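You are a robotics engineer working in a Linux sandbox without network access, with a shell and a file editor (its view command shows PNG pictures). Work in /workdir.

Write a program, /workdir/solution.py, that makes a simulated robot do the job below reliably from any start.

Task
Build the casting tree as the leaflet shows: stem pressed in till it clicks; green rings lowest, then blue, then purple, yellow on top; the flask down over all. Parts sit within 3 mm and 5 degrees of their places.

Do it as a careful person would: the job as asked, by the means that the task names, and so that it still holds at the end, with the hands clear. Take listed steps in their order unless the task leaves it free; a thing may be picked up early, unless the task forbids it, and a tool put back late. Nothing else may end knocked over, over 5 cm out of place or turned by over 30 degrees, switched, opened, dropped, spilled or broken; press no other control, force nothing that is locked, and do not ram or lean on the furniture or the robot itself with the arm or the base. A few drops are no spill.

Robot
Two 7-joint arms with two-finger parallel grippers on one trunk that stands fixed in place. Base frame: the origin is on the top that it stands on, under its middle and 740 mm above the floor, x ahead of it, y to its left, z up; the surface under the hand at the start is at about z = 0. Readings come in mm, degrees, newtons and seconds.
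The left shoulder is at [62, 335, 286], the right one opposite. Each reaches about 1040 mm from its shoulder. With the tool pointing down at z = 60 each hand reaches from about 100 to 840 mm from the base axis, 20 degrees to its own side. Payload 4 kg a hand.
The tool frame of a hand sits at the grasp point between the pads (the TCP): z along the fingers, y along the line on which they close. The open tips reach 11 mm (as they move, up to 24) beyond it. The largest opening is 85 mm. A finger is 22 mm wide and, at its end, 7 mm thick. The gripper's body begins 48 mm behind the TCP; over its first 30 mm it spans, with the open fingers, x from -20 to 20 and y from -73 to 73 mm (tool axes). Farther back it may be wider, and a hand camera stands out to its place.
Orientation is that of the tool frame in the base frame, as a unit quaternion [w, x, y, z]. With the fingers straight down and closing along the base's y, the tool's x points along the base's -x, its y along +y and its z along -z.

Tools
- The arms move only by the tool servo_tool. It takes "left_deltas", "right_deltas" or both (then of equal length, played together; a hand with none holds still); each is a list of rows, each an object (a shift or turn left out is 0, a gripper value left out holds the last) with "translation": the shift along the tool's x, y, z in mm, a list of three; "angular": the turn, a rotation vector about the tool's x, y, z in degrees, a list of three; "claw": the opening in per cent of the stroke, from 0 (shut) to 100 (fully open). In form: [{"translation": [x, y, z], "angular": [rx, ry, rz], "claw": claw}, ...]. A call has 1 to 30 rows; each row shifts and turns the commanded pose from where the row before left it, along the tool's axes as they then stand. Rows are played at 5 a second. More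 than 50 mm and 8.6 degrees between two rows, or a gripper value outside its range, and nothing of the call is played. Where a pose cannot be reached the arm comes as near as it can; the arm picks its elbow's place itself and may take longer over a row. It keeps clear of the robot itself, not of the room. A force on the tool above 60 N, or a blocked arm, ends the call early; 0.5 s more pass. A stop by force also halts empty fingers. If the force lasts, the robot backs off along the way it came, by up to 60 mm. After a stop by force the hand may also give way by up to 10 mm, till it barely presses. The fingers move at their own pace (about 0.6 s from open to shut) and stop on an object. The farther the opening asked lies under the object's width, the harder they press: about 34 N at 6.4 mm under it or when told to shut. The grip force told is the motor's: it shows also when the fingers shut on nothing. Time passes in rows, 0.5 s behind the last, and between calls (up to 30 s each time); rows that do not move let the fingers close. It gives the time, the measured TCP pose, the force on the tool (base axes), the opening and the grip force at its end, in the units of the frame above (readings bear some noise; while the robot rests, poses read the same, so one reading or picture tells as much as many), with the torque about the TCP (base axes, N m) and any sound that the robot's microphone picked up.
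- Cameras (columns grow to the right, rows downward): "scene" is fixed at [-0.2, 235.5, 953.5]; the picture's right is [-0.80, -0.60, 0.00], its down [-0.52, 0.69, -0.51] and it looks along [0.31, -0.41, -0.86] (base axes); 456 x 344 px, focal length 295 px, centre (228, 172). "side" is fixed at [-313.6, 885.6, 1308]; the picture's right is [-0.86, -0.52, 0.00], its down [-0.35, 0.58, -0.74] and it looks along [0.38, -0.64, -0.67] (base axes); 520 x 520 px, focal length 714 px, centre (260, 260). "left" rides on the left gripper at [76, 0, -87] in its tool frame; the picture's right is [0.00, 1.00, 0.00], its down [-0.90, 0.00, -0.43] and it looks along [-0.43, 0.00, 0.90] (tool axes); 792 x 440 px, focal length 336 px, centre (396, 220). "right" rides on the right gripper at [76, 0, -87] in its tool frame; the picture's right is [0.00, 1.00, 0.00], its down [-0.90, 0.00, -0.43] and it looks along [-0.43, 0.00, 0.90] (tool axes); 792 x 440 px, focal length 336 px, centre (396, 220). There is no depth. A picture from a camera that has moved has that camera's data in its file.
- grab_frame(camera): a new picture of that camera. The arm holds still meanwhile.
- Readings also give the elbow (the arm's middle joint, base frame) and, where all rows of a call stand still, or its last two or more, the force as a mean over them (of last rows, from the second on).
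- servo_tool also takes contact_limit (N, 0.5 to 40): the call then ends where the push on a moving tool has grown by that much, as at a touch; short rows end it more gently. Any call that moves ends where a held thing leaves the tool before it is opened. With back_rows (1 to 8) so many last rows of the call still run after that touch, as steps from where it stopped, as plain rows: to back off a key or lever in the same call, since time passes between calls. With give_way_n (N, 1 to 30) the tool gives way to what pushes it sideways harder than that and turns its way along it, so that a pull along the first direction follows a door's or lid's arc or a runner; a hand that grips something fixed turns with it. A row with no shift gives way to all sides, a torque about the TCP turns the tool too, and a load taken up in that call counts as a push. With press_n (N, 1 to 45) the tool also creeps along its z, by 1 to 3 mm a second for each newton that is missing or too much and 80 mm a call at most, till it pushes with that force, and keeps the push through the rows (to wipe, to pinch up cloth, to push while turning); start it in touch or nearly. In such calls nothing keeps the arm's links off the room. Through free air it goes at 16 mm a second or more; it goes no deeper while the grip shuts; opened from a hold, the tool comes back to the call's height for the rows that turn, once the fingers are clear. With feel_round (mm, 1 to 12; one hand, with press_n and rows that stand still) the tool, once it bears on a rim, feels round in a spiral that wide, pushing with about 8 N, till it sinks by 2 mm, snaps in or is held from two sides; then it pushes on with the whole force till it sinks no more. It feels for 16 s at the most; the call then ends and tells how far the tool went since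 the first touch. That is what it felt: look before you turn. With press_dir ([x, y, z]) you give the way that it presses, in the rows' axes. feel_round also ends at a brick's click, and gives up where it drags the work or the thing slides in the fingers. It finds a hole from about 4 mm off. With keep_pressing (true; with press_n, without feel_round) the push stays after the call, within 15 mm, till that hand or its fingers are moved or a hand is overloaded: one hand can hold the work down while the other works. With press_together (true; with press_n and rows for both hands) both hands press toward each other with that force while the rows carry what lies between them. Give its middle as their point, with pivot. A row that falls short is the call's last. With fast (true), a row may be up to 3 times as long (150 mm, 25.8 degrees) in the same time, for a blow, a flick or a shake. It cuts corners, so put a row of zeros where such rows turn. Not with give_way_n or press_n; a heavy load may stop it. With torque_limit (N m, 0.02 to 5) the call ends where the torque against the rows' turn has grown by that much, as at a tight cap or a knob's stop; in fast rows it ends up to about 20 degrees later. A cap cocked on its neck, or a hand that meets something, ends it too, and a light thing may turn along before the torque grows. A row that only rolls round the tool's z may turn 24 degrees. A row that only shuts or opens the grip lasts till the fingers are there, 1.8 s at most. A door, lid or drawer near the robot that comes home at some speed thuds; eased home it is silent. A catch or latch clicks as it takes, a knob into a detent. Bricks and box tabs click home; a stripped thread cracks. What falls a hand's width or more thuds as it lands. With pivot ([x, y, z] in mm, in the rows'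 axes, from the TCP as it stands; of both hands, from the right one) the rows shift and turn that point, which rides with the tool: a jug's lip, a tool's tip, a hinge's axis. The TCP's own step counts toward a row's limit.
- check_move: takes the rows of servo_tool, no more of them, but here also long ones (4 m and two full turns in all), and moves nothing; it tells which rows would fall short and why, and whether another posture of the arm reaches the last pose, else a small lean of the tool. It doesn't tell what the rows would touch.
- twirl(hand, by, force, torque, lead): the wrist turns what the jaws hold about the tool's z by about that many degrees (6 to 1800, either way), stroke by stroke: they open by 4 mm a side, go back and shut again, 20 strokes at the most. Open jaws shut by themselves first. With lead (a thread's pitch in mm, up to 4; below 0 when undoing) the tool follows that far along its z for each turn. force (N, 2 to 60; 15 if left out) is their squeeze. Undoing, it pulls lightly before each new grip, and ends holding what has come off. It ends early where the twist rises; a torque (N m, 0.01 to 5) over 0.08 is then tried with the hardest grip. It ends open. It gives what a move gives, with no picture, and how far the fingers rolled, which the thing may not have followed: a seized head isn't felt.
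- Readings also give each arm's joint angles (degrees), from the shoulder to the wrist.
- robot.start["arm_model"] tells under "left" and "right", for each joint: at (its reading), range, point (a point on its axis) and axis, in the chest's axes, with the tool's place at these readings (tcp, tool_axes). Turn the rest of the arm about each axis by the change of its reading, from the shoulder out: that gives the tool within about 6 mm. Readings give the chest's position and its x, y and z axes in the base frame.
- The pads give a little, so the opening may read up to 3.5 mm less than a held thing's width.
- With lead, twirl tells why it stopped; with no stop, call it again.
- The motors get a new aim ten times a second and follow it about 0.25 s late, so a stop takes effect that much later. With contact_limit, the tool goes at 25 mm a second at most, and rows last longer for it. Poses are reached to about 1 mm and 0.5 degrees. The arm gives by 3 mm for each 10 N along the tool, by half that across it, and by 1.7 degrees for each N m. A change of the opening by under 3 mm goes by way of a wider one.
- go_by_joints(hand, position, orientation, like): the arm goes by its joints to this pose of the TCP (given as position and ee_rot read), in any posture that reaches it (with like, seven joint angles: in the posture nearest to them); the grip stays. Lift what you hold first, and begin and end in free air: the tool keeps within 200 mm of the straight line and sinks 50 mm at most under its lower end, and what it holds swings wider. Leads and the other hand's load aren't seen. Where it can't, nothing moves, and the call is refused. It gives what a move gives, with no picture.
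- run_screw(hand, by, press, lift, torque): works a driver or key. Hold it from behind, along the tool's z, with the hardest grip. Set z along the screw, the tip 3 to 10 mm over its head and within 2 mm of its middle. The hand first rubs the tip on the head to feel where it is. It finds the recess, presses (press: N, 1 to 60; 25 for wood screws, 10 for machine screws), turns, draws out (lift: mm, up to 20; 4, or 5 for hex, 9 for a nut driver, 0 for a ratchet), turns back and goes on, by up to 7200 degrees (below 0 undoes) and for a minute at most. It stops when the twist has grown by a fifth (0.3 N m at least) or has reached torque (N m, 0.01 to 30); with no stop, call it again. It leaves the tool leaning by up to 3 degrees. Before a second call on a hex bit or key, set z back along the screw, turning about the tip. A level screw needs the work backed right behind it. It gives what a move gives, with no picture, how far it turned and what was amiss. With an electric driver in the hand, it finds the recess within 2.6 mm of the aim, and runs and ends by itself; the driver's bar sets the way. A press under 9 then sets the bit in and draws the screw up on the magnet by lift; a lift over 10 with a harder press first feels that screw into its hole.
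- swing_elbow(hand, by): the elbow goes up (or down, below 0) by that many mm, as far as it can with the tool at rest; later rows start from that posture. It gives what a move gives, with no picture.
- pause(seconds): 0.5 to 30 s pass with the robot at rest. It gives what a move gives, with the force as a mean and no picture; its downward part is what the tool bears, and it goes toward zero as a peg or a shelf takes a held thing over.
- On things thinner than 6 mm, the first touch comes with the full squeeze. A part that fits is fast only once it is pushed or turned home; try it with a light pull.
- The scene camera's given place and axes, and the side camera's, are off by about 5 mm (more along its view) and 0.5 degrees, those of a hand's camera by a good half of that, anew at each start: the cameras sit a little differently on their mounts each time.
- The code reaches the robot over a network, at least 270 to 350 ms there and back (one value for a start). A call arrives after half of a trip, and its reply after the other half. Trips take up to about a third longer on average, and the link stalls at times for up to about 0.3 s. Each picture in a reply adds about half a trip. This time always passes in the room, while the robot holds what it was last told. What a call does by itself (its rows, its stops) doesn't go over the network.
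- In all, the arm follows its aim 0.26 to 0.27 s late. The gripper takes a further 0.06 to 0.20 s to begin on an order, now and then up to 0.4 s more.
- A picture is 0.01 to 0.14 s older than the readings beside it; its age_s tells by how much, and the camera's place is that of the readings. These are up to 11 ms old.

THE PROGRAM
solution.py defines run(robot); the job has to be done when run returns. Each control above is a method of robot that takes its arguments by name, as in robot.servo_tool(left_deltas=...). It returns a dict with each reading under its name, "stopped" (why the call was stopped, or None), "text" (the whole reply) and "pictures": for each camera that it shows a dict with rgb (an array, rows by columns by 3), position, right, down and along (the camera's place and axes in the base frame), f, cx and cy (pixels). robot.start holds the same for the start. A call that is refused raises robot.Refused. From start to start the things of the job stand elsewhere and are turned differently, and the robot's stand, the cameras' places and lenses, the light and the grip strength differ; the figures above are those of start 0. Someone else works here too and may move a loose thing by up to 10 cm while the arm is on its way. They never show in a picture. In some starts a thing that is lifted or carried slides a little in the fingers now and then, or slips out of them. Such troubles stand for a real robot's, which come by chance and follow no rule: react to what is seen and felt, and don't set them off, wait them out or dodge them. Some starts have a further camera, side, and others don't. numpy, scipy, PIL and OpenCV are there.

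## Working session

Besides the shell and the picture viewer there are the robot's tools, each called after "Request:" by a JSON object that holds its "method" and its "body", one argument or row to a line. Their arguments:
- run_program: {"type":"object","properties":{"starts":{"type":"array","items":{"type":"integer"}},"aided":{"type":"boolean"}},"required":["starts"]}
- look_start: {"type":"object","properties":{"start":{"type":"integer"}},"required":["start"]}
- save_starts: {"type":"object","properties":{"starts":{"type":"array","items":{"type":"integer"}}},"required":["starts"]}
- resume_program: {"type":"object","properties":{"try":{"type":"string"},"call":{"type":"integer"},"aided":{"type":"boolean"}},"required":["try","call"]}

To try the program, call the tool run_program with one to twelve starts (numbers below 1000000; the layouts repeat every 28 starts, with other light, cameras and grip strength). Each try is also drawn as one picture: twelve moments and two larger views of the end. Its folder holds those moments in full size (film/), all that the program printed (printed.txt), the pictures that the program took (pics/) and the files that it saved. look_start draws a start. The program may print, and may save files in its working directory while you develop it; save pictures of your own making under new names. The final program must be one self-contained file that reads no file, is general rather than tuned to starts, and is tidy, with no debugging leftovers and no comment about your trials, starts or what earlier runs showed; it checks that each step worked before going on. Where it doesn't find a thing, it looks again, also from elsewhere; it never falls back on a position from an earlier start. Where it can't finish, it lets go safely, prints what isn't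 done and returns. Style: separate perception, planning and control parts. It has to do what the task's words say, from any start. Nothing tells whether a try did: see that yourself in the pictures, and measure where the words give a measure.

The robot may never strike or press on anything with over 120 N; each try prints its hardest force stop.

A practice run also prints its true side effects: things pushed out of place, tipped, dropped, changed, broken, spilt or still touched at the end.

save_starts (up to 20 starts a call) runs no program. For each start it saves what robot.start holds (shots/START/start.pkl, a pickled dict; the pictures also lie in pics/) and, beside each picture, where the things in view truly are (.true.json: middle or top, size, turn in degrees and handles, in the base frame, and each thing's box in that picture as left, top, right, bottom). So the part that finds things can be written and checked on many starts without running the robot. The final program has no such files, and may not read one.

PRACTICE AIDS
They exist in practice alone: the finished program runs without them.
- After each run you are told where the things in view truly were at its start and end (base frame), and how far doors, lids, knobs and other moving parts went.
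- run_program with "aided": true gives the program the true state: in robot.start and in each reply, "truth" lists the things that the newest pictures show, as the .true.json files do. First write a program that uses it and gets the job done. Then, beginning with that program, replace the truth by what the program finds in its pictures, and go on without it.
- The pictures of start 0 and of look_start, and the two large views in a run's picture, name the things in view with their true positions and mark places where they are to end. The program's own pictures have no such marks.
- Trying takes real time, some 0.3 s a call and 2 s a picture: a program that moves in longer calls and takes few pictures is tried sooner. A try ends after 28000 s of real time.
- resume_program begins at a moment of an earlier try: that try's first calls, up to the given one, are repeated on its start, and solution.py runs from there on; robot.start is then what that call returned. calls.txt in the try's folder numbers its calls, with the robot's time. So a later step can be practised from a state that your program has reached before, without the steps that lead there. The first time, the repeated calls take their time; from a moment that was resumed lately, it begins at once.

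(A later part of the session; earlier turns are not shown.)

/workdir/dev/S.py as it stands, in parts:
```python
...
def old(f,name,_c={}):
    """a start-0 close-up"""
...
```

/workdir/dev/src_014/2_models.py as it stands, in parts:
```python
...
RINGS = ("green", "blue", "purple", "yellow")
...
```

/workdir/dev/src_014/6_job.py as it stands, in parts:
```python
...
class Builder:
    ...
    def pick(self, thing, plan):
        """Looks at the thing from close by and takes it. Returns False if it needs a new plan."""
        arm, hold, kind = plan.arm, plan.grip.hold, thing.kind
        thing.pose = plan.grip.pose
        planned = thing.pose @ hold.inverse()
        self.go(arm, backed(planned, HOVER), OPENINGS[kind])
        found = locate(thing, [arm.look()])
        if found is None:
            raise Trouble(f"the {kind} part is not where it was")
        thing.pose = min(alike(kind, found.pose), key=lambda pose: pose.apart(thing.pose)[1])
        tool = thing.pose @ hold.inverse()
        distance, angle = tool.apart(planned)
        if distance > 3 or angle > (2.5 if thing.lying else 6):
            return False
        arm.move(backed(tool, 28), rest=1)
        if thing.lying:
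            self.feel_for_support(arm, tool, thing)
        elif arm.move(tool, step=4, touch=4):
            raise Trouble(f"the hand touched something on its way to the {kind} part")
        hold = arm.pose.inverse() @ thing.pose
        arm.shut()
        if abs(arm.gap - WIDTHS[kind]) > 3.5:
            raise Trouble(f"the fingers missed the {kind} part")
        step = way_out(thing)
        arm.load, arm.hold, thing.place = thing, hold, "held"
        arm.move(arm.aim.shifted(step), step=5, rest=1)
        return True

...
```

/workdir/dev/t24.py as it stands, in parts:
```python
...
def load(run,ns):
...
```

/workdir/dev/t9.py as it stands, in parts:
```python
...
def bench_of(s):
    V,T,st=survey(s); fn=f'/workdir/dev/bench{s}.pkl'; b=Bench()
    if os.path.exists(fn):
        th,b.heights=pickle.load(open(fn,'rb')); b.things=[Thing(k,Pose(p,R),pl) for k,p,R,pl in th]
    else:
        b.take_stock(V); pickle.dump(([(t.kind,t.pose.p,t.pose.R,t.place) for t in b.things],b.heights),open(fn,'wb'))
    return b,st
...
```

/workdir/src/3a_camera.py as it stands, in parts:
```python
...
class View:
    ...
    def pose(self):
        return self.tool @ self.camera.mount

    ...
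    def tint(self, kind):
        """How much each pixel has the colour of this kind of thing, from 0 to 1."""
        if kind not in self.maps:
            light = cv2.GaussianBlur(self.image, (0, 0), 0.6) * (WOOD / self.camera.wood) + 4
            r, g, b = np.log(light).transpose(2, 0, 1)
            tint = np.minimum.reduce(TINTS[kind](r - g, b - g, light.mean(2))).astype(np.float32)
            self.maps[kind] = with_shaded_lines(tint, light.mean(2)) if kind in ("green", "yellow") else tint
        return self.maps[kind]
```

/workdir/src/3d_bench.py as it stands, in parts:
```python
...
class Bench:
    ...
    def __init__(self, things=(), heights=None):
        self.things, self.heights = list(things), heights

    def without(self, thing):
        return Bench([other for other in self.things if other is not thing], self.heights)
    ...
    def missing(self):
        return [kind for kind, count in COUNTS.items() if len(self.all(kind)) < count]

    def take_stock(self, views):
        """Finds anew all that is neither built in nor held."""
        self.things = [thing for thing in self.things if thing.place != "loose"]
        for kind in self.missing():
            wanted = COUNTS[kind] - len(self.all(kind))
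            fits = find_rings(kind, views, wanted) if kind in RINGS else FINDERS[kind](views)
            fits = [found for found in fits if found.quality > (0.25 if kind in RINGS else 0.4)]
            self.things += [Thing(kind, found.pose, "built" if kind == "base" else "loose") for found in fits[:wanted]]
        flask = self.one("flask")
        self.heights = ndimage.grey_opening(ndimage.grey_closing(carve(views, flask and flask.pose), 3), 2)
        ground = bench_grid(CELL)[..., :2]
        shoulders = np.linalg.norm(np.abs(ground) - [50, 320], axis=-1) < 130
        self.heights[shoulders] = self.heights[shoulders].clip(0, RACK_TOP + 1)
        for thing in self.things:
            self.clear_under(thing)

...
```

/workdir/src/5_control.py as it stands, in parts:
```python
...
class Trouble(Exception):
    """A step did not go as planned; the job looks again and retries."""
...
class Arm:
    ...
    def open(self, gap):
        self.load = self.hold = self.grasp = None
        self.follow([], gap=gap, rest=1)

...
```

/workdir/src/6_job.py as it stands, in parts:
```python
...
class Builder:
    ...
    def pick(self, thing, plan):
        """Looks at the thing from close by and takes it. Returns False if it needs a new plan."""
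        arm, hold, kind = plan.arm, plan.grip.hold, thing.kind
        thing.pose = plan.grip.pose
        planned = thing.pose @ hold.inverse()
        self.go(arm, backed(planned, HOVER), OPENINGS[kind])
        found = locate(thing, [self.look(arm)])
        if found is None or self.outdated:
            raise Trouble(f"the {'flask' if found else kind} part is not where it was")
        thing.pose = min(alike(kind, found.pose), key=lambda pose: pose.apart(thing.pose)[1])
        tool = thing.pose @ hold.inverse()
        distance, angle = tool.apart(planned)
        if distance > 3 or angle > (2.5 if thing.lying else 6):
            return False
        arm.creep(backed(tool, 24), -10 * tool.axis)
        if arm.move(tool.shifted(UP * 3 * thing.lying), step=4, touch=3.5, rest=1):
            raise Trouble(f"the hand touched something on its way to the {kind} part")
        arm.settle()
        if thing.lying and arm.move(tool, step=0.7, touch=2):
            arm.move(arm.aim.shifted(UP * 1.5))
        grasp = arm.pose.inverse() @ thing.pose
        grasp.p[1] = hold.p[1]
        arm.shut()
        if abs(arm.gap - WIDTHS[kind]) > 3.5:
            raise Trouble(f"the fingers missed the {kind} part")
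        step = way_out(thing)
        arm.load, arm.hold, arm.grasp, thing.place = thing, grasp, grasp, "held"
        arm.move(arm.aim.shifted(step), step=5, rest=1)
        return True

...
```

```bash
cd /workdir; export OMP_NUM_THREADS=1 OPENBLAS_NUM_THREADS=1; python3 - <<'EOF'
def sub(fn, old, new):
    s=open(fn).read(); assert s.count(old)==1,(fn,old[:60],s.count(old)); open(fn,'w').write(s.replace(old,new))
sub('src/3a_camera.py','if kind in ("green", "yellow") else tint','if kind == "green" else tint')
f='src/3d_bench.py'
sub(f,'''        self.things, self.heights = list(things), heights
''','''        self.things, self.heights = list(things), heights
        self.unconfirmed = []
''')
sub(f,'''            fits = [found for found in fits if found.quality > (0.25 if kind in RINGS else 0.4)]
''','''            fits = [found for found in fits if found.quality > (0.25 if kind in RINGS else 0.4)]
            fits.sort(key=lambda found: 0.15 * self.times_unconfirmed(found.pose) - found.quality)
''')
sub(f,'''    def take_stock(''','''    def times_unconfirmed(self, pose):
        """How often a closer look has failed to show a thing that seemed to be here."""
        return sum(np.linalg.norm(pose.p - place) < 20 for place in self.unconfirmed)

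    def take_stock(''')
sub('src/6_job.py','''        if found is None or self.outdated:
            raise Trouble(f"the {'flask' if found else kind} part is not where it was")
''','''        if found is None:
            self.bench.unconfirmed.append(thing.pose.p)
            raise Trouble(f"the {kind} part is not where it was")
        if self.outdated:
            raise Trouble("the flask is not where it was")
''')
EOF
./mk.sh; cd dev; rm -f bench*.pkl; (timeout 550 python3 dry.py 11 12 > d1.txt 2>&1 &) ; timeout 550 python3 dry.py 25 27 2>&1 | tail -30 | cut -c1-200; sleep 10; cat d1.txt | tail -30| cut -c1-200
```

```text
1714 solution.py
25 sl1 gl5 gl5 gl3 gr3 br5 br4 br4 br3 pr4 pr4 pr5 pl3 yl5 fr2 short 0 sim 1173 cpu 69
Traceback (most recent call last):
  File "/workdir/dev/dry.py", line 51, in <module>
    for s in map(int,sys.argv[1:]): dry(s)
                                    ~~~^^^
  File "/workdir/dev/dry.py", line 47, in dry
    try: B.build()
         ~~~~~~~^^
  File "/workdir/src/6_job.py", line 336, in build
    self.step()
    ~~~~~~~~~^^
  File "/workdir/src/6_job.py", line 303, in step
    if self.undone()[0] == "flask":
       ~~~~~~~~~~~~~^^^
IndexError: list index out of range
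11 sl1 gl4 gr5 gr5 gr3 br4 br5 br5 br3 pr4 pr5 pl5 pl3 yl6 fl2 short 0 sim 1171 cpu 68
Traceback (most recent call last):
  File "/workdir/dev/dry.py", line 51, in <module>
    for s in map(int,sys.argv[1:]): dry(s)
                                    ~~~^^^
  File "/workdir/dev/dry.py", line 47, in dry
    try: B.build()
         ~~~~~~~^^
  File "/workdir/src/6_job.py", line 336, in build
    self.step()
    ~~~~~~~~~^^
  File "/workdir/src/6_job.py", line 303, in step
    if self.undone()[0] == "flask":
       ~~~~~~~~~~~~~^^^
IndexError: list index out of range
```

```bash
cd /workdir/dev; export OMP_NUM_THREADS=1 OPENBLAS_NUM_THREADS=1; rm -f bench12.pkl bench27.pkl; (python3 -c "
from t9 import *
for s in (2,3,6,7,8): print(s,bench_of(s)[0].missing())" &); python3 -c "
from t9 import *
for s in (10,12,18,23,27): print(s,bench_of(s)[0].missing())"; sleep 5
```

```text
2 []
3 []
6 []
7 []
8 []
10 []
12 []
18 []
23 []
27 []
```

Request:
{"method": "run_program", "body": {
  "starts": [0,2,3,7],
  "aided": true
}}

```text
start 0: the program ran to its end; ended at 1153 s after 590 calls; force stops 0; side effects: none; picture: runs/016_start0/film.png
truly, at the start (base frame, mm): signet ring pattern middle [184.0, 71.0, 26.0], turned -97.0 degrees; signet ring pattern middle [174.0, 30.0, 26.0], turned -109.0 degrees; signet ring pattern middle [164.0, -11.0, 26.0], turned -101.0 degrees; signet ring pattern middle [154.0, -52.0, 26.0], turned -113.0 degrees; plain band pattern middle [229.0, 60.0, 25.0], turned -97.0 degrees; plain band pattern middle [219.0, 19.0, 25.0], turned -109.0 degrees; plain band pattern middle [209.0, -22.0, 25.0], turned -101.0 degrees; plain band pattern middle [199.0, -63.0, 25.0], turned -113.0 degrees; claw ring pattern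 middle [285.0, -270.0, 26.0], turned -80.0 degrees; claw ring pattern middle [287.0, -312.0, 26.0], turned -92.0 degrees; crest ring pattern middle [161.0, -209.0, 4.0], turned -85.0 degrees; casting flask middle [492.0, -448.0, 76.0], turned 159.0 degrees; wax stem middle [412.0, -265.0, 58.0], turned -146.0 degrees; green case middle [359.0, -655.0, 13.0], turned -87.0 degrees; casting tree leaflet middle [593.0, -40.0, 133.0], turned -98.0 degrees; blue case middle [279.0, -650.0, 13.0], turned -94.0 degrees
truly, at the end (base frame, mm): signet ring pattern middle [367.0, -167.0, 86.0], turned 46.0 degrees; signet ring pattern middle [333.0, -168.0, 86.0], turned -42.0 degrees; signet ring pattern middle [331.0, -133.0, 86.0], turned -134.0 degrees; signet ring pattern middle [365.0, -132.0, 86.0], turned 138.0 degrees; plain band pattern middle [348.0, -127.0, 113.0], turned -177.0 degrees; plain band pattern middle [372.0, -150.0, 112.0], turned -90.0 degrees; plain band pattern middle [350.0, -173.0, 113.0], turned 3.0 degrees; plain band pattern middle [325.0, -150.0, 112.0], turned -83.0 degrees; claw ring pattern middle [366.0, -167.0, 140.0], turned 45.0 degrees; claw ring pattern middle [366.0, -132.0, 140.0], turned 137.0 degrees; claw ring pattern middle [332.0, -133.0, 140.0], turned -134.0 degrees; claw ring pattern middle [292.0, -396.0, 26.0], turned -96.0 degrees; crest ring pattern middle [161.0, -209.0, 4.0], turned -85.0 degrees; casting flask middle [492.0, -448.0, 76.0], turned 159.0 degrees; wax stem middle [349.0, -150.0, 96.0], turned -89.0 degrees; drilled block middle [312.0, -332.0, 8.0], turned -87.0 degrees
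truly, parts that move: mailer left lid wing turns from 90 (shut) to 0 (open) degrees: 0 at the start, 0 to 0 on the way, 0 at the end
Trying again: the left hand fell short of its goal
Trying again: there is no clear way for the left hand
Trying again: there is no clear way for the left hand
Trying again: there is no clear way for the left hand
Trying again: there is no clear way for the left hand
Trying again: there is no clear way for the left hand
Trying again: there is no clear way for the left hand
Trying again: there is no clear way for the left hand
Trying again: there is no clear way for the left hand
Trying again: there is no clear way for the left hand
Trying again: there is no clear way for the left hand
Trying again: there is no clear way for the left hand
Trying again: there is no clear way for the left hand
Trying again: there is no clear way for the left hand
Trying again: there is no clear way for the left hand
Not finished, as there is no clear way for the left hand. Still to be built in: purple, yellow, flask.

start 2: the program ran to its end; ended at 2659 s after 1432 calls; force stops 0; side effects: none; picture: runs/016_start2/film.png
truly, at the start (base frame, mm): signet ring pattern middle [152.0, 87.0, 26.0], turned -54.0 degrees; signet ring pattern middle [172.0, 50.0, 26.0], turned -66.0 degrees; signet ring pattern middle [193.0, 14.0, 26.0], turned -58.0 degrees; signet ring pattern middle [214.0, -23.0, 26.0], turned -70.0 degrees; plain band pattern middle [192.0, 109.0, 25.0], turned -54.0 degrees; plain band pattern middle [213.0, 73.0, 25.0], turned -66.0 degrees; plain band pattern middle [233.0, 36.0, 25.0], turned -58.0 degrees; plain band pattern middle [254.0, 0.0, 25.0], turned -70.0 degrees; claw ring pattern middle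 [319.0, -293.0, 26.0], turned -57.0 degrees; claw ring pattern middle [338.0, -330.0, 26.0], turned -69.0 degrees; claw ring pattern middle [357.0, -368.0, 26.0], turned -61.0 degrees; claw ring pattern middle [376.0, -405.0, 26.0], turned -73.0 degrees; crest ring pattern middle [453.0, -189.0, 4.0], turned 1.0 degrees; casting flask middle [329.0, -510.0, 76.0], turned 92.0 degrees; wax stem middle [443.0, -113.0, 58.0], turned -138.0 degrees; casting tree leaflet middle [604.0, -123.0, 133.0], turned -90.0 degrees
truly, at the end (base frame, mm): signet ring pattern middle [367.0, -166.0, 86.0], turned 47.0 degrees; signet ring pattern middle [332.0, -132.0, 86.0], turned -136.0 degrees; signet ring pattern middle [333.0, -168.0, 86.0], turned -42.0 degrees; signet ring pattern middle [365.0, -132.0, 86.0], turned 138.0 degrees; plain band pattern middle [372.0, -150.0, 113.0], turned 89.0 degrees; plain band pattern middle [349.0, -173.0, 112.0], turned -3.0 degrees; plain band pattern middle [326.0, -149.0, 113.0], turned 89.0 degrees; plain band pattern middle [349.0, -126.0, 112.0], turned -169.0 degrees; claw ring pattern middle [330.0, -132.0, 141.0], turned -134.0 degrees; claw ring pattern middle [332.0, -167.0, 140.0], turned -43.0 degrees; claw ring pattern middle [367.0, -133.0, 140.0], turned 134.0 degrees; claw ring pattern middle [367.0, -167.0, 140.0], turned 46.0 degrees; crest ring pattern middle [349.0, -150.0, 165.0], turned 0.0 degrees; casting flask middle [350.0, -150.0, 110.0], turned -146.0 degrees; wax stem middle [349.0, -150.0, 96.0], turned 0.0 degrees; green case middle [359.0, -655.0, 13.0], turned -87.0 degrees
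Trying again: the flask does not go down over the tree
Trying again: the flask does not go down over the tree
The casting tree is built.

start 3: the program ran to its end; ended at 7750 s after 4145 calls; force stops 0; side effects: none; picture: runs/016_start3/film.png
truly, at the start (base frame, mm): signet ring pattern middle [231.0, 238.0, 26.0], turned -108.0 degrees; signet ring pattern middle [213.0, 200.0, 26.0], turned -120.0 degrees; signet ring pattern middle [195.0, 162.0, 26.0], turned -112.0 degrees; signet ring pattern middle [177.0, 124.0, 26.0], turned -124.0 degrees; plain band pattern middle [272.0, 218.0, 25.0], turned -108.0 degrees; plain band pattern middle [236.0, 142.0, 25.0], turned -112.0 degrees; crest ring pattern middle [597.0, -273.0, 4.0], turned -22.0 degrees; casting flask middle [415.0, -383.0, 76.0], turned 22.0 degrees; wax stem middle [313.0, 27.0, 58.0], turned -44.0 degrees; stem rest middle [419.0, 100.0, 9.0], turned -90.0 degrees; thumb nut middle [484.0, 415.0, 8.0], turned 90.0 degrees; casting tree leaflet middle [603.0, -12.0, 133.0], turned -92.0 degrees; window frame middle [389.0, 395.0, 6.0], turned -90.0 degrees; thumb nut middle [484.0, 490.0, 8.0], turned 90.0 degrees; drilled block middle [225.0, 171.0, 8.0], turned -115.0 degrees; window frame middle [269.0, 395.0, 6.0], turned -90.0 degrees
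truly, at the end (base frame, mm): signet ring pattern middle [332.0, -68.0, 86.0], turned -43.0 degrees; signet ring pattern middle [367.0, -66.0, 86.0], turned 48.0 degrees; signet ring pattern middle [332.0, -33.0, 86.0], turned -135.0 degrees; signet ring pattern middle [367.0, -33.0, 86.0], turned 134.0 degrees; plain band pattern middle [325.0, -50.0, 112.0], turned -79.0 degrees; plain band pattern middle [348.0, -27.0, 113.0], turned 5.0 degrees; plain band pattern middle [350.0, -74.0, 112.0], turned 171.0 degrees; plain band pattern middle [373.0, -50.0, 112.0], turned 80.0 degrees; claw ring pattern middle [367.0, -66.0, 140.0], turned 48.0 degrees; claw ring pattern middle [366.0, -32.0, 140.0], turned -44.0 degrees; claw ring pattern middle [332.0, -33.0, 140.0], turned -136.0 degrees; claw ring pattern middle [331.0, -69.0, 141.0], turned 137.0 degrees; crest ring pattern middle [349.0, -50.0, 165.0], turned 179.0 degrees; casting flask middle [416.0, -370.0, 76.0], turned -44.0 degrees; wax stem middle [349.0, -50.0, 96.0], turned 90.0 degrees; green case middle [359.0, -555.0, 13.0], turned -87.0 degrees
truly, parts that move: mailer left back ear turns from 90 (shut) to 0 (open) degrees: 0 at the start, 0 to 0 on the way, 0 at the end; mailer left lid wing turns from 90 (shut) to 0 (open) degrees: 0 at the start, 0 to 0 on the way, 0 at the end; mailer left side turns from 90 (shut) to 0 (open) degrees: 0 at the start, 0 to 0 on the way, 0 at the end
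Trying again: the flask does not go down over the tree
Trying again: the flask does not go down over the tree
Trying again: the flask does not go down over the tree
Trying again: the flask does not go down over the tree
Trying again: the flask does not go down over the tree
Trying again: the flask does not go down over the tree
Trying again: the flask does not go down over the tree
Trying again: the flask does not go down over the tree
Trying again: the flask does not go down over the tree
Trying again: the flask does not go down over the tree
Trying again: the flask does not go down over the tree
Trying again: the flask does not go down over the tree
Trying again: the flask does not go down over the tree
Trying again: the flask does not go down over the tree
Trying again: the flask does not go down over the tree
Not finished, as the flask does not go down over the tree. Still to be built in: flask.

start 7: the program ran to its end; ended at 1333 s after 704 calls; force stops 0; side effects: none; picture: runs/016_start7/film.png
truly, at the start (base frame, mm): signet ring pattern middle [225.0, 191.0, 26.0], turned -83.0 degrees; signet ring pattern middle [234.0, 150.0, 26.0], turned -75.0 degrees; signet ring pattern middle [243.0, 109.0, 26.0], turned -87.0 degrees; plain band pattern middle [261.0, 242.0, 25.0], turned -71.0 degrees; plain band pattern middle [270.0, 201.0, 25.0], turned -83.0 degrees; plain band pattern middle [279.0, 160.0, 25.0], turned -75.0 degrees; plain band pattern middle [288.0, 119.0, 25.0], turned -87.0 degrees; claw ring pattern middle [215.0, -159.0, 26.0], turned -77.0 degrees; claw ring pattern middle [219.0, -200.0, 26.0], turned -89.0 degrees; claw ring pattern middle [224.0, -242.0, 26.0], turned -81.0 degrees; claw ring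 pattern middle [229.0, -284.0, 26.0], turned -93.0 degrees; crest ring pattern middle [42.0, -136.0, 4.0], turned -105.0 degrees; casting flask middle [385.0, -258.0, 76.0], turned 157.0 degrees; wax stem middle [387.0, -40.0, 58.0], turned 176.0 degrees; casting tree leaflet middle [546.0, 133.0, 133.0], turned -91.0 degrees; thumb nut middle [434.0, 465.0, 8.0], turned 90.0 degrees
truly, at the end (base frame, mm): signet ring pattern middle [316.0, -17.0, 86.0], turned -135.0 degrees; signet ring pattern middle [281.0, 17.0, 86.0], turned 46.0 degrees; signet ring pattern middle [282.0, -18.0, 86.0], turned -43.0 degrees; plain band pattern middle [299.0, 23.0, 113.0], turned -180.0 degrees; plain band pattern middle [299.0, -23.0, 113.0], turned 0.0 degrees; plain band pattern middle [276.0, 0.0, 112.0], turned 89.0 degrees; plain band pattern middle [322.0, 0.0, 112.0], turned 90.0 degrees; claw ring pattern middle [282.0, -17.0, 140.0], turned -45.0 degrees; claw ring pattern middle [317.0, 17.0, 140.0], turned -47.0 degrees; claw ring pattern middle [224.0, -242.0, 26.0], turned -81.0 degrees; claw ring pattern middle [229.0, -284.0, 26.0], turned -93.0 degrees; crest ring pattern middle [42.0, -136.0, 4.0], turned -105.0 degrees; casting flask middle [385.0, -258.0, 76.0], turned 157.0 degrees; wax stem middle [299.0, 0.0, 96.0], turned 90.0 degrees; drilled block middle [244.0, -219.0, 8.0], turned -84.0 degrees; blue case middle [229.0, -500.0, 13.0], turned -94.0 degrees
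truly, parts that move: mailer left lid wing turns from 90 (shut) to 0 (open) degrees: 0 at the start, 0 to 0 on the way, 0 at the end
Trying again: the left hand fell short of its goal
Trying again: the left hand fell short of its goal
Trying again: the left hand fell short of its goal
Trying again: the left hand fell short of its goal
Trying again: the left hand fell short of its goal
Trying again: the left hand fell short of its goal
Trying again: the left hand fell short of its goal
Trying again: the left hand fell short of its goal
Trying again: the left hand fell short of its goal
Trying again: the left hand fell short of its goal
Trying again: the left hand fell short of its goal
Trying again: the left hand fell short of its goal
Trying again: the left hand fell short of its goal
Trying again: the left hand fell short of its goal
Trying again: the left hand fell short of its goal
Not finished, as the left hand fell short of its goal. Still to be built in: purple, yellow, flask.
```

```bash
cd /workdir; for s in 0 7; do echo "== $s"; grep -n -m1 TROUBLE runs/016_start$s/log.txt; n=$(grep -n -m1 TROUBLE runs/016_start$s/log.txt | cut -d: -f1); sed -n "$((n-16)),$((n+5))p" runs/016_start$s/log.txt | cut -c1-190; done
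```

```text
== 0
164:[1100.1  1417] TROUBLE the left hand fell short of its goal
[ 998.3  1298]    reply touch None [ 323.4 -126.3  165.9] [0.2 0.7 0.4]
[ 999.7  1301]  push left -1.0 off [-0.2 -0.8 -1.  -0.3  0.  -0.1] F [0.3 0.3 0.4]
[1006.3  1311]  judge 59 purple q0.79 True [-0.1  0.7 -0.9 -1.4 -0.5 -0.8] TRUE d[-0.7 -0.4  0.7] yaw-134 tilt45 (mine 44.5)
[1006.3  1313] CHOOSE purple [ 287. -312.   35.] right cost 2.8 hold [ 0.  0. 17.] ax[-0.38 -0.   -0.93] yaw90.0 to [ 369. -129.  148.] True
[1021.4  1326]   at right [ 311. -312.   92.] q [ -5  30 -10 120   4  52  -9] elbow [ 274 -359  650]
[1024.0  1330]  locate 60 purple ('q0.88', [-0.1, -0.3, -0.1], np.float64(0.3), 'TRUE d[-0.  -0.3  0.3] yaw-92 tilt0 (mine 0.2)')
[1033.5  1336]   creep [ 0.4 -0.  -0.3  0.  -0.2 -0. ]
[1040.2  1342]  shut 22.4 [ 0.3 -0.   0.1]
[1043.6  1348]  held 61 q0.95 gap22.4 d [ 0.1 -0.  -0.1] [0.  0.2 0.1] TRUE d[-0.3  0.3  0.1] yaw-92 tilt0 (mine 0.2)
[1056.4  1363]   at right [ 386. -110.  186.] q [  41   32    8   89    0   78 -167] elbow [ 234 -187  641]
[1059.3  1369]  held 62 q0.96 gap22.4 d [ 0.3  0.  -0.2] [-0.  -0.1  0. ] TRUE d[-0.6 -0.   0.1] yaw137 tilt41 (mine 40.8)
[1059.3  1369]  lineup [ 0.04 -0.18  0.01]
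[1069.5  1380]   creep [ 0.3 -0.3 -0.2  0.2  0.3 -0.3]
[1073.4  1387]  push left -0.8 off [ 0.3 -0.4 -0.8 -0.5 -0.1  0.1] F [-1.9 -0.1  2.9]
[1079.6  1399]  judge 63 purple q0.84 True [ 0.1  0.5 -0.8 -1.6  0.7 -0.6] TRUE d[-0.6 -0.2  0.6] yaw137 tilt46 (mine 44.5)
[1079.6  1399] CHOOSE purple [ 292. -396.   35.] left cost 5.8 hold [ 0.  0. 17.] ax[-0.53 -0.   -0.85] yaw90.0 to [ 329. -171.  149.] True
[1100.1  1417] TROUBLE the left hand fell short of its goal
[1103.6  1420] TROUBLE there is no clear way for the left hand
[1107.4  1424] TROUBLE there is no clear way for the left hand
[1111.2  1427] TROUBLE there is no clear way for the left hand
[1115.0  1431] TROUBLE there is no clear way for the left hand
[1118.7  1434] TROUBLE there is no clear way for the left hand
== 7
168:[1107.9  1450] TROUBLE the left hand fell short of its goal
[1033.6  1347]   creep [ 0.9  0.8 -0.5 -0.1 -0.2  0.1]
[1040.1  1353]  shut 22.5 [-0.   0.2  0. ]
[1043.5  1360]  held 60 q0.94 gap22.5 d [-0.2 -0.   0.3] [-1.   0.1  0.4] TRUE d[ 0.4 -0.4 -0.7] yaw-89 tilt1 (mine 1.1)
[1054.5  1374]   at left [338.  40. 188.] q [-13  43 -73 105  26  57  68] elbow [335 402 597]
[1057.4  1379]  held 61 q0.94 gap22.5 d [-0.1 -0.   0.2] [-1.  -0.2  0.4] TRUE d[ 0.1 -0.   0.1] yaw-45 tilt41 (mine 40.8)
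[1057.4  1379]  lineup [-0.2  -0.08  0.05]
[1067.7  1394]   creep [-0.6  0.5  0.1 -0.   0.4 -0. ]
[1070.1  1399]    reply touch None [329.9  29.3 172.2] [0.4 0.2 0.8]
[1071.5  1401]  push left 9.6 off [-1.5  0.1  9.6 -0.1 -0.1  0. ] F [0.8 0.1 0.6]
[1075.7  1410]  held 62 q0.94 gap22.5 d [-0.1 -0.   0.1] [-1.  -0.3  0.4] TRUE d[ 0.4  0.1 -0.7] yaw-45 tilt41 (mine 40.7)
[1075.7  1410]  lineup [-0.02 -0.16  0.02]
[1084.7  1419]   creep [ 0.8  0.5  0.2 -0.3 -0.3  0. ]
[1088.2  1423]    reply touch None [324.7  25.9 164.6] [-0.8  0.  -0.5]
[1090.9  1429]  push left 0.0 off [-0.4 -0.3  0.  -0.1 -0.3  0.1] F [2.7 0.2 0.9]
[1098.7  1440]  judge 63 purple q0.81 True [-1.   0.9 -0.5 -1.1 -2.4  0. ] TRUE d[-0.4 -0.3 -0.2] yaw-47 tilt45 (mine 45.0)
[1098.7  1442] CHOOSE purple [ 225. -242.   34.] left cost 5.3 hold [ 0.  0. 19.] ax[-0.38 -0.   -0.93] yaw90.0 to [279.  21. 147.] True
[1107.9  1450] TROUBLE the left hand fell short of its goal
[1123.4  1464] TROUBLE the left hand fell short of its goal
[1209.5  1569] STOCK missing [] [('base', [300.0, 0.0, -1.0]), ('purple', [229.0, -284.0, 35.0]), ('purple', [224.0, -242.0, 34.0]), ('yellow', [35.0, -133.0, 5.0]), ('flask', [385.0, -258.0
[1209.5  1570] CHOOSE purple [ 224. -242.   34.] left cost 5.8 hold [ 0.  0. 19.] ax[-0.38 -0.   -0.93] yaw90.0 to [279.  21. 147.] True
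[1242.8  1595] TROUBLE the left hand fell short of its goal
[1250.6  1604] TROUBLE the left hand fell short of its goal
```

```bash
cd /workdir; for s in 0 2 3 7; do echo "== $s"; grep "judge.*blue" runs/016_start$s/log.txt | head -12 | cut -c16-150; done; echo; n=$(grep -n -m1 "CHOOSE yellow" runs/016_start3/log.txt | cut -d: -f1); sed -n "$n,$((n+70))p" runs/016_start3/log.txt | grep -v "judge.*\(green\|blue\|purple\)" | cut -c1-170
```

```text
== 0
 judge 39 blue q0.86 True [-0.4  0.9 -1.  -2.2 -0.3 -0. ] TRUE d[ 0.4  0.1 -0.3] yaw-178 tilt45 (mine 43.8)
 judge 43 blue q0.89 True [-0.6  0.6 -0.9 -1.3 -0.5  0. ] TRUE d[-0.3 -0.2  0.7] yaw-89 tilt45 (mine 44.6)
 judge 47 blue q0.89 True [-0.4  0.6 -0.7 -1.7 -0.4 -1.5] TRUE d[0.1 0.5 0.6] yaw-89 tilt45 (mine 44.4)
 judge 51 blue q0.79 True [-0.1  0.9 -0.9 -2.4  0.3  0.7] TRUE d[-0.6  0.1 -0.3] yaw2 tilt45 (mine 43.6)
== 2
 judge 38 blue q0.82 True [ 0.5  1.  -0.3 -1.7  0.3 -0.4] TRUE d[-0.1 -0.6 -0.3] yaw179 tilt45 (mine 44.4)
 judge 42 blue q0.82 True [ 0.   1.2 -0.3 -1.  -0.6  0.4] TRUE d[ 0.   0.1 -1. ] yaw90 tilt45 (mine 45.1)
 judge 46 blue q0.85 True [ 0.4  1.3 -0.5 -1.2  0.8 -0.5] TRUE d[ 0.   0.1 -1.1] yaw90 tilt45 (mine 44.8)
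 judge 50 blue q0.81 True [-0.1  1.1 -0.3 -0.9  0.6 -0.5] TRUE d[-0.3 -0.1 -0. ] yaw-1 tilt45 (mine 44.9)
 judge 75 blue q0.31 True [ 0.3  1.2 -0.5 -0.2  0.6 -0.9] TRUE d[-0.  0. -1.] yaw89 tilt45 (mine 45.8)
 judge 75 blue q0.30 False [ 0.2  0.9 -0.5 -0.1  0.2 -5.9] TRUE d[ 0.2 -0.9 -0.3] yaw176 tilt45 (mine 46.0)
 judge 75 blue q0.31 True [ 0.5  0.8 -0.8  0.   0.1 -3.2] TRUE d[ 0.4  0.2 -0.5] yaw-2 tilt45 (mine 45.9)
 judge 75 blue q0.28 True [ 0.1  1.1 -0.8 -0.8 -0.2  0.9] TRUE d[ 0.3  0.1 -1.4] yaw90 tilt45 (mine 45.2)
 judge 82 blue q0.79 True [ 0.1  1.4 -0.4 -1.2 -0.2 -0.1] TRUE d[ 0.2 -1.  -0.1] yaw179 tilt45 (mine 44.9)
 judge 83 blue q0.28 True [ 0.3  1.2 -0.6  0.2  0.1 -2.5] TRUE d[-0.1  0.1 -1.1] yaw88 tilt45 (mine 46.2)
 judge 83 blue q0.30 True [ 0.1  1.2 -0.5 -0.6 -0.1 -1.2] TRUE d[ 0.2 -1.1 -0.2] yaw179 tilt45 (mine 45.5)
 judge 83 blue q0.24 True [ 0.6  0.8 -0.7  0.   1.5 -3.5] TRUE d[ 0.3  0.  -0.4] yaw-3 tilt45 (mine 45.9)
== 3
 judge 39 blue q0.85 True [-0.2  1.1 -0.4 -0.4 -0.1 -0.8] TRUE d[-0.   0.1  0.2] yaw-90 tilt45 (mine 45.6)
 judge 43 blue q0.86 True [ 0.2  0.8 -0.5 -0.5  0.   0.1] TRUE d[ 0.2  0.4 -0.1] yaw91 tilt45 (mine 45.5)
 judge 47 blue q0.86 True [ 0.4  1.2 -0.4 -1.5  0.1  0.1] TRUE d[-0.5  0.1 -0.9] yaw1 tilt45 (mine 44.4)
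 judge 51 blue q0.83 True [-0.1  1.4 -0.5 -1.1 -0.4  0. ] TRUE d[ 0.1  0.2 -0.8] yaw-180 tilt45 (mine 45.0)
 judge 76 blue q0.31 True [ 0.3  1.  -0.3 -0.4  0.   0. ] TRUE d[-0.5  0.2 -0.8] yaw0 tilt45 (mine 45.5)
 judge 76 blue q0.31 True [-0.   1.5  0.  -0.7 -0.6  0.3] TRUE d[ 0.3 -0.1 -0.3] yaw-180 tilt45 (mine 45.3)
 judge 76 blue q0.39 False [-0.   0.8 -0.2  0.6 -0.8  6.9] TRUE d[-0.7  0.3  0.3] yaw96 tilt45 (mine 46.7)
 judge 76 blue q0.38 False [-0.2  0.8 -0.5 -0.3 -0.3 -5.4] TRUE d[ 0.9  0.  -0.1] yaw-94 tilt45 (mine 45.7)
 judge 83 blue q0.91 True [ 0.   0.9 -0.8 -1.   0.2 -0.9] TRUE d[-0.   0.2 -0.3] yaw90 tilt45 (mine 45.0)
 judge 87 blue q0.89 True [ 0.2  1.1 -0.4 -1.6  0.8 -0.9] TRUE d[-0.2 -0.2  0. ] yaw-90 tilt45 (mine 44.4)
 judge 88 blue q0.33 True [ 0.2  1.  -0.4  0.2  0.  -0.4] TRUE d[-0.4  0.1 -0.8] yaw0 tilt45 (mine 46.1)
 judge 88 blue q0.41 True [-0.2  1.2 -0.5 -0.2  0.2  0.3] TRUE d[-0.   0.2 -0.8] yaw-180 tilt45 (mine 45.9)
== 7
 judge 42 blue q0.85 True [ 0.1  1.  -0.4 -1.3 -0.4 -0. ] TRUE d[ 0.2  0.1 -0.1] yaw90 tilt45 (mine 44.7)
 judge 46 blue q0.86 True [-0.2  1.5 -0.3 -1.2 -0.6 -0.8] TRUE d[ 0.1  0.3 -0.7] yaw89 tilt45 (mine 44.8)
 judge 50 blue q0.85 True [ 0.1  0.3 -0.7 -1.5  0.2  0.1] TRUE d[-0.  -0.5 -1.8] yaw0 tilt45 (mine 44.4)
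 judge 54 blue q0.86 True [ 0.5  1.  -0.5 -1.9  0.2  0.1] TRUE d[-0.3  0.3 -1.2] yaw-180 tilt45 (mine 44.2)

[1181.0  1532] CHOOSE yellow [ 594. -281.    5.] right cost 5.0 hold [-6.2  0.  19.1] ax[-0.82 -0.   -0.57] yaw90.4 to [349. -50. 174.] True
[1208.4  1555]   at right [ 584. -303.   65.] q [-23  45 -16  99 -29  35 103] elbow [ 330 -450  583]
[1209.7  1558]  locate 68 yellow ('q0.81', [-0.2, 0.5, 1.3], np.float64(2.6), 'TRUE d[-0.1  0.5  1.9] yaw-22 tilt83 (mine 86.0)')
[1209.7  1559] CHOOSE yellow [ 593. -280.    6.] right cost 4.8 hold [-6.   0.  18.8] ax[-0.85 -0.   -0.53] yaw89.9 to [349. -50. 174.] True
[1214.3  1563]   at right [ 584. -303.   66.] q [-24  45 -16  99 -29  35 103] elbow [ 330 -454  583]
[1215.6  1566]  locate 69 yellow ('q0.81', [0.0, -0.2, 0.6], np.float64(2.0), 'TRUE d[-0.2  0.4  2.3] yaw-22 tilt83 (mine 84.8)')
[1226.2  1575]   creep [-0.9  0.6  0.1  0.   0.2  0.2]
[1234.6  1581]  shut 23.5 [-0.7  0.2  1.1]
[1239.6  1590]  held 70 q0.85 gap23.5 d [-1.3 -0.1  1.9] [-1.  -4.9 -0.9] TRUE d[ 0.1  0.3 -0.8] yaw-22 tilt83 (mine 79.9)
[1257.3  1613]   at right [349. -71. 210.] q [ -2  21  -5 134 -74  55 -32] elbow [ 210 -343  679]
[1260.1  1618]  held 71 q0.90 gap23.5 d [ 0.3  0.1 -0.1] [ 0.4 -2.2  0.6] TRUE d[-0.   0.8 -0.1] yaw178 tilt3 (mine 2.6)
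[1260.1  1618]  lineup [-0.1   0.62  0.02]
[1271.5  1631]   creep [-0.1  0.1  0.  -0.1  0.1  0.3]
[1273.9  1635]    reply touch None [348.3 -68.4 188.5] [ 1.   0.4 -0.2]
[1277.9  1648]  push left 8.1 off [-0.1 -0.5  8.1 -0.   0.4  0. ] F [ 1.  -2.6  1.1]
[1282.4  1658]  held 72 q0.88 gap23.5 d [ 0.6  0.1 -0.1] [ 0.5 -4.2  0.7] TRUE d[0.2 0.8 0.1] yaw179 tilt4 (mine 1.9)
[1282.4  1658]  lineup [-0.14  0.68 -0.07]
[1292.4  1670]   creep [ 0.9  0.   0.4 -0.1  0.1 -0.1]
[1294.6  1674]    reply touch None [348.2 -69.5 192.4] [-0.4 -0.2  1.2]
[1295.9  1676]  push left 10.4 off [ 0.8  0.2 10.4  0.2  0.   0.3] F [0.1 0.1 0.4]
[1300.2  1685]  held 73 q0.89 gap23.5 d [0. 0. 0.] [ 0.3 -0.1  0.1] TRUE d[-0.6  0.6 -0.5] yaw179 tilt5 (mine 0.7)
[1300.2  1685]  lineup [-0.06  0.69  0.03]
[1309.1  1695]   creep [-0.1 -0.  -0.   0.1  0.  -0. ]
[1311.1  1698]    reply touch None [349.7 -70.5 192.4] [ 0.3 -0.3  0.7]
[1312.4  1700]  push left 10.3 off [-0.6 -0.  10.3  0.1  0.1  0. ] F [0.2 0.  0.1]
[1318.1  1709]  held 74 q0.90 gap23.5 d [-0.   0.   0.1] [ 0.2 -0.1  0.2] TRUE d[-0.1  0.8 -0. ] yaw180 tilt5 (mine 0.6)
[1318.1  1709]  lineup [-0.13  0.7   0.06]
[1328.1  1720]   creep [-0.8 -0.1  0.1  0.1  0.2  0. ]
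[1332.2  1732]  push left -0.5 off [-0.2  0.1 -0.5 -0.3 -0.1  0.1] F [ 0.7 -2.4  4.1]
[1340.2  1744]  judge 75 yellow q0.70 True [-0.2 -0.2  0.1  3.2 -0.7 -1.4] TRUE d[ 0.2 -1.3  0.8] yaw180 tilt4 (mine 3.2)
[1356.6  1755]   at right [315. -49. 212.] q [ 26  15 -39 115  30  51  98] elbow [ 155 -292  695]
[1374.1  1772]   at right [349. -83. 212.] q [  27   11   -4  116  -17   47 -109] elbow [ 132 -299  699]
[1383.0  1781]   at right [383. -49. 212.] q [ 23  32 -19  86   0  76 -40] elbow [ 265 -249  644]
[1391.9  1791]   at right [349. -16. 212.] q [ 31  35 -37  86  27  80  17] elbow [ 265 -212  636]
[1393.3  1801]  judge 76 yellow q0.67 True [-0.2 -2.  -0.4  4.6 -0.5 -1.9] TRUE d[0.1 0.3 0.3] yaw180 tilt4 (mine 4.5)
[1393.3  1802] CHOOSE blue [379. -50. 119.] right cost 6.3 hold [ 4.   0.  18.5] ax[-0.21 -0.   -0.98] yaw90.0 to [378. -50. 120.] True
[1411.0  1816]   at right [419. -52. 169.] q [  1  65 -68  66  28  97 127] elbow [ 440 -335  465]
[1412.3  1818]  locate 80 blue ('q0.87', [-0.4, 0.0, 0.2], np.float64(1.7), 'TRUE d[-0.9  0.3  0.2] yaw96 tilt45 (mine 45.0)')
[1421.5  1826]   creep [ 0.3  0.3  0.   0.1  0.1 -0.1]
[1426.7  1833]  shut 23.0 [0.  0.3 0.2]
[1430.1  1844]  held 81 q0.95 gap23.0 d [-0.2  0.   0.7] [-0.3  0.1  0.8] TRUE d[-0.8  0.  -0.9] yaw95 tilt45 (mine 45.1)
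[1434.3  1848]   at right [410. -50. 158.] q [  2  62 -65  72  29  92 120] elbow [ 427 -327  492]
[1437.1  1857]  held 82 q0.88 gap23.0 d [-0.   0.   0.4] [-0.4  0.3  0.6] TRUE d[-0.7  0.1 -0.3] yaw91 tilt41 (mine 41.0)
[1437.1  1857]  lineup [0. 0. 0.]
[1445.8  1868]   creep [ 0.4  0.1  0.   0.3 -0.1 -0. ]
[1449.7  1876]  push left -0.2 off [ 0.   0.4 -0.2 -0.1 -0.4 -0.1] F [ 0.6 -1.7  4.1]
[1457.8  1889] CHOOSE blue [319. -50. 119.] left cost 6.5 hold [ 4.   0.  18.5] ax[-0.21 -0.   -0.98] yaw90.0 to [320. -50. 120.] True
[1481.5  1909]   at left [280. -51. 169.] q [  73   27  -13  113   53   52 -118] elbow [122 153 664]
[1484.2  1914]  locate 84 blue ('q0.88', [-0.1, -0.1, 0.3], np.float64(2.7), 'TRUE d[0.7 0.  0.1] yaw-95 tilt45 (mine 45.2)')
[1493.4  1921]   creep [-0.2 -0.1 -0.5 -0.6  0.1  0.1]
[1498.7  1926]  shut 22.8 [ 0.1 -0.1  0. ]
[1503.5  1935]  held 85 q0.93 gap22.8 d [1.3 0.  0.1] [ 0.2 -2.8 -0. ] TRUE d[ 0.4  0.5 -1.2] yaw-95 tilt43 (mine 42.3)
[1507.6  1939]   at left [287. -50. 156.] q [  72   27  -12  114   53   49 -122] elbow [125 152 661]
[1511.7  1946]  held 86 q0.93 gap22.8 d [1.2 0.  0.1] [ 0.1 -2.6 -0. ] TRUE d[ 0.1  0.5 -1.2] yaw-89 tilt41 (mine 40.9)
[1511.7  1946]  lineup [0.24 0.1  0.06]
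[1520.4  1956]   creep [ 0.7 -0.6 -0.2 -0.4  0.2  0.3]
[1524.0  1963]    reply touch None [306.2 -50.1 133.3] [-1.8  0.4  1.1]
[1525.3  1966]  push left -0.1 off [-0.1 -0.5 -0.1  0.2  0.   0.2] F [0.1 0.  0.7]
```

```bash
cd /workdir/dev; cat > tw.py <<'EOF'
import pickle,glob,sys,re,numpy as np
def series(run):
    times=[float(l.split()[1]) for l in open(f'/workdir/runs/{run}/calls.txt') if 'grab_frame' in l]
    S={}
    for f,t in zip(sorted(glob.glob(f'/workdir/runs/{run}/v[0-9]*.pkl')),times):
        for x in pickle.load(open(f,'rb'))['truth'] or []:
            if 'pattern' in x['name'] and 80<x['centre'][2]<170 and 43<x['tilt']<49:
                c=np.array(x['centre']); b=np.round(c[:2]/50)*50; r=np.hypot(*(c[:2]-b))
                if r>27 or min(abs(c[2]-z) for z in (86,112.5,140))>2: continue
                a=int(round(np.degrees(np.arctan2(*(c[:2]-b)[::-1]))/45)*45)%360
                S.setdefault((int(round(c[2]/28)),a),[]).append((t,(x['yaw']-a+90+90)%180-90))
    return S
if __name__=='__main__':
  for run in sys.argv[1:]:
    print(run)
    for k,v in sorted(series(run).items()):
        out=[];last=None
        for t,y in v:
            if last is None or (abs(y-last)>=1): out.append(f'{t:.0f}:{y:.0f}'); last=y
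        print(' ','gbp'[k[0]-3],k[1],' '.join(out[:16]),f'.. {v[-1][0]:.0f}:{v[-1][1]:.0f}')
EOF
python3 tw.py 016_start0 016_start2 016_start3 016_start7
```

```text
016_start0
  g 45 420:1 491:2 702:3 .. 1080:3
  g 135 491:1 .. 1080:1
  g 225 561:2 702:3 .. 1080:3
  g 315 314:2 420:1 .. 1080:1
  b 0 786:1 936:0 1007:5 1024:0 1024:5 1044:0 1044:5 1060:0 1060:5 1080:0 1080:7 .. 1080:7
  b 90 634:2 1080:3 .. 1080:3
  b 180 702:1 863:2 936:3 .. 986:3
  b 270 863:2 1007:3 .. 1080:3
  p 45 1080:2 .. 1080:2
  p 135 1007:1 .. 1080:1
  p 315 936:1 1007:0 .. 1080:0
016_start2
  g 45 303:0 528:-1 673:0 2629:3 .. 2652:3
  g 135 457:0 604:1 673:0 825:1 1483:3 1547:-1 .. 2652:-1
  g 225 528:-1 825:-2 996:-1 1073:-2 1252:-1 1331:-2 1518:0 1536:2 1830:3 .. 2652:3
  g 315 386:0 604:1 673:2 .. 2652:2
  b 0 752:0 919:-1 1358:-2 1797:-3 1858:-4 1897:-5 1945:-6 1976:-7 2085:-1 .. 2652:-1
  b 90 604:-1 1073:-3 1217:-4 1358:-1 1547:11 1797:-1 1897:-2 2060:-3 2085:-4 2231:9 2247:10 2272:11 .. 2652:11
  b 180 673:0 1536:1 1547:-10 1897:-1 2231:-9 2504:-1 .. 2652:-1
  b 270 825:-1 1073:-2 1331:-3 1547:-4 1763:-5 1858:-7 1875:-10 1976:-1 2231:-2 2504:-3 .. 2652:-3
  p 45 1073:0 1233:-1 .. 2652:-1
  p 135 996:-1 1217:0 1536:1 1565:2 1763:1 2231:0 2247:1 .. 2652:1
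  p 225 1139:-1 1331:0 1358:-1 1830:0 1976:-1 2060:0 2202:-1 2247:2 .. 2652:2
  p 315 919:0 1073:1 .. 2652:1
016_start3
  g 45 395:0 462:1 616:2 1690:0 1740:-2 1772:-1 3169:0 3810:-2 6993:-1 .. 7737:-1
  g 135 462:1 535:0 3810:3 4164:2 4945:0 4991:-1 5054:-2 5375:0 .. 7737:0
  g 225 326:1 395:2 535:1 616:2 2235:-1 2245:2 2833:3 2843:2 2902:0 3377:1 4137:-1 4148:-2 4567:-1 4632:0 5044:3 5329:1 .. 7737:2
  g 315 535:0 616:-1 1104:-2 1430:-1 1504:-2 2058:-1 2089:-2 2245:0 2290:-1 2300:0 2536:-1 2833:-2 2843:-1 2857:-2 2892:-1 2902:1 .. 7737:3
  b 0 688:1 946:2 1104:3 1181:4 1283:-3 1283:5 1300:-3 1300:5 1318:-4 1318:5 1341:-4 1341:6 1358:-4 1358:6 1377:-4 1377:6 .. 7737:-10
  b 90 789:1 1283:0 1690:-4 1721:-5 1762:-6 1772:-8 2004:1 5708:0 6000:-1 6217:-2 6467:1 6698:3 7610:4 7683:5 .. 7737:5
  b 180 616:0 789:-1 1018:-2 1533:0 1762:-1 2290:-2 2536:-3 2684:0 2902:1 2922:2 3141:3 4632:10 5054:6 5375:5 6217:10 .. 6224:10
  b 270 871:0 2245:-2 2300:-4 2566:0 2658:1 2843:0 2902:-6 2922:-7 3169:0 3358:-1 3387:11 3609:10 3874:9 4148:11 4164:12 4577:8 .. 7737:-9
  p 45 1104:0 1181:1 1690:0 1721:4 1728:2 1772:0 2058:1 .. 7737:1
  p 135 1018:1 1104:0 1283:-1 3801:3 4137:2 4164:1 4423:0 4622:-1 .. 7737:-1
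  p 225 1181:1 2245:0 2253:2 2290:1 2300:0 2307:1 2316:2 2536:1 2843:0 2857:2 2892:1 2902:0 2922:2 3141:1 3328:2 3405:0 .. 7676:1
  p 315 946:0 1533:-1 1707:-2 1762:-1 1970:0 2235:-1 2253:1 2290:0 2316:3 2536:2 2833:1 2850:2 2857:1 2892:0 2909:1 2922:3 .. 7737:3
016_start7
  g 45 432:1 687:2 .. 1202:2
  g 135 528:1 .. 1210:1
  g 225 360:0 432:1 687:2 .. 1210:2
  g 315 609:0 .. 1202:0
  b 0 687:0 .. 1210:0
  b 90 920:0 .. 1210:0
  b 180 767:-1 .. 1210:-1
  b 270 846:0 .. 1210:0
  p 45 1099:-2 .. 1210:-2
  p 225 999:0 .. 1210:0
```

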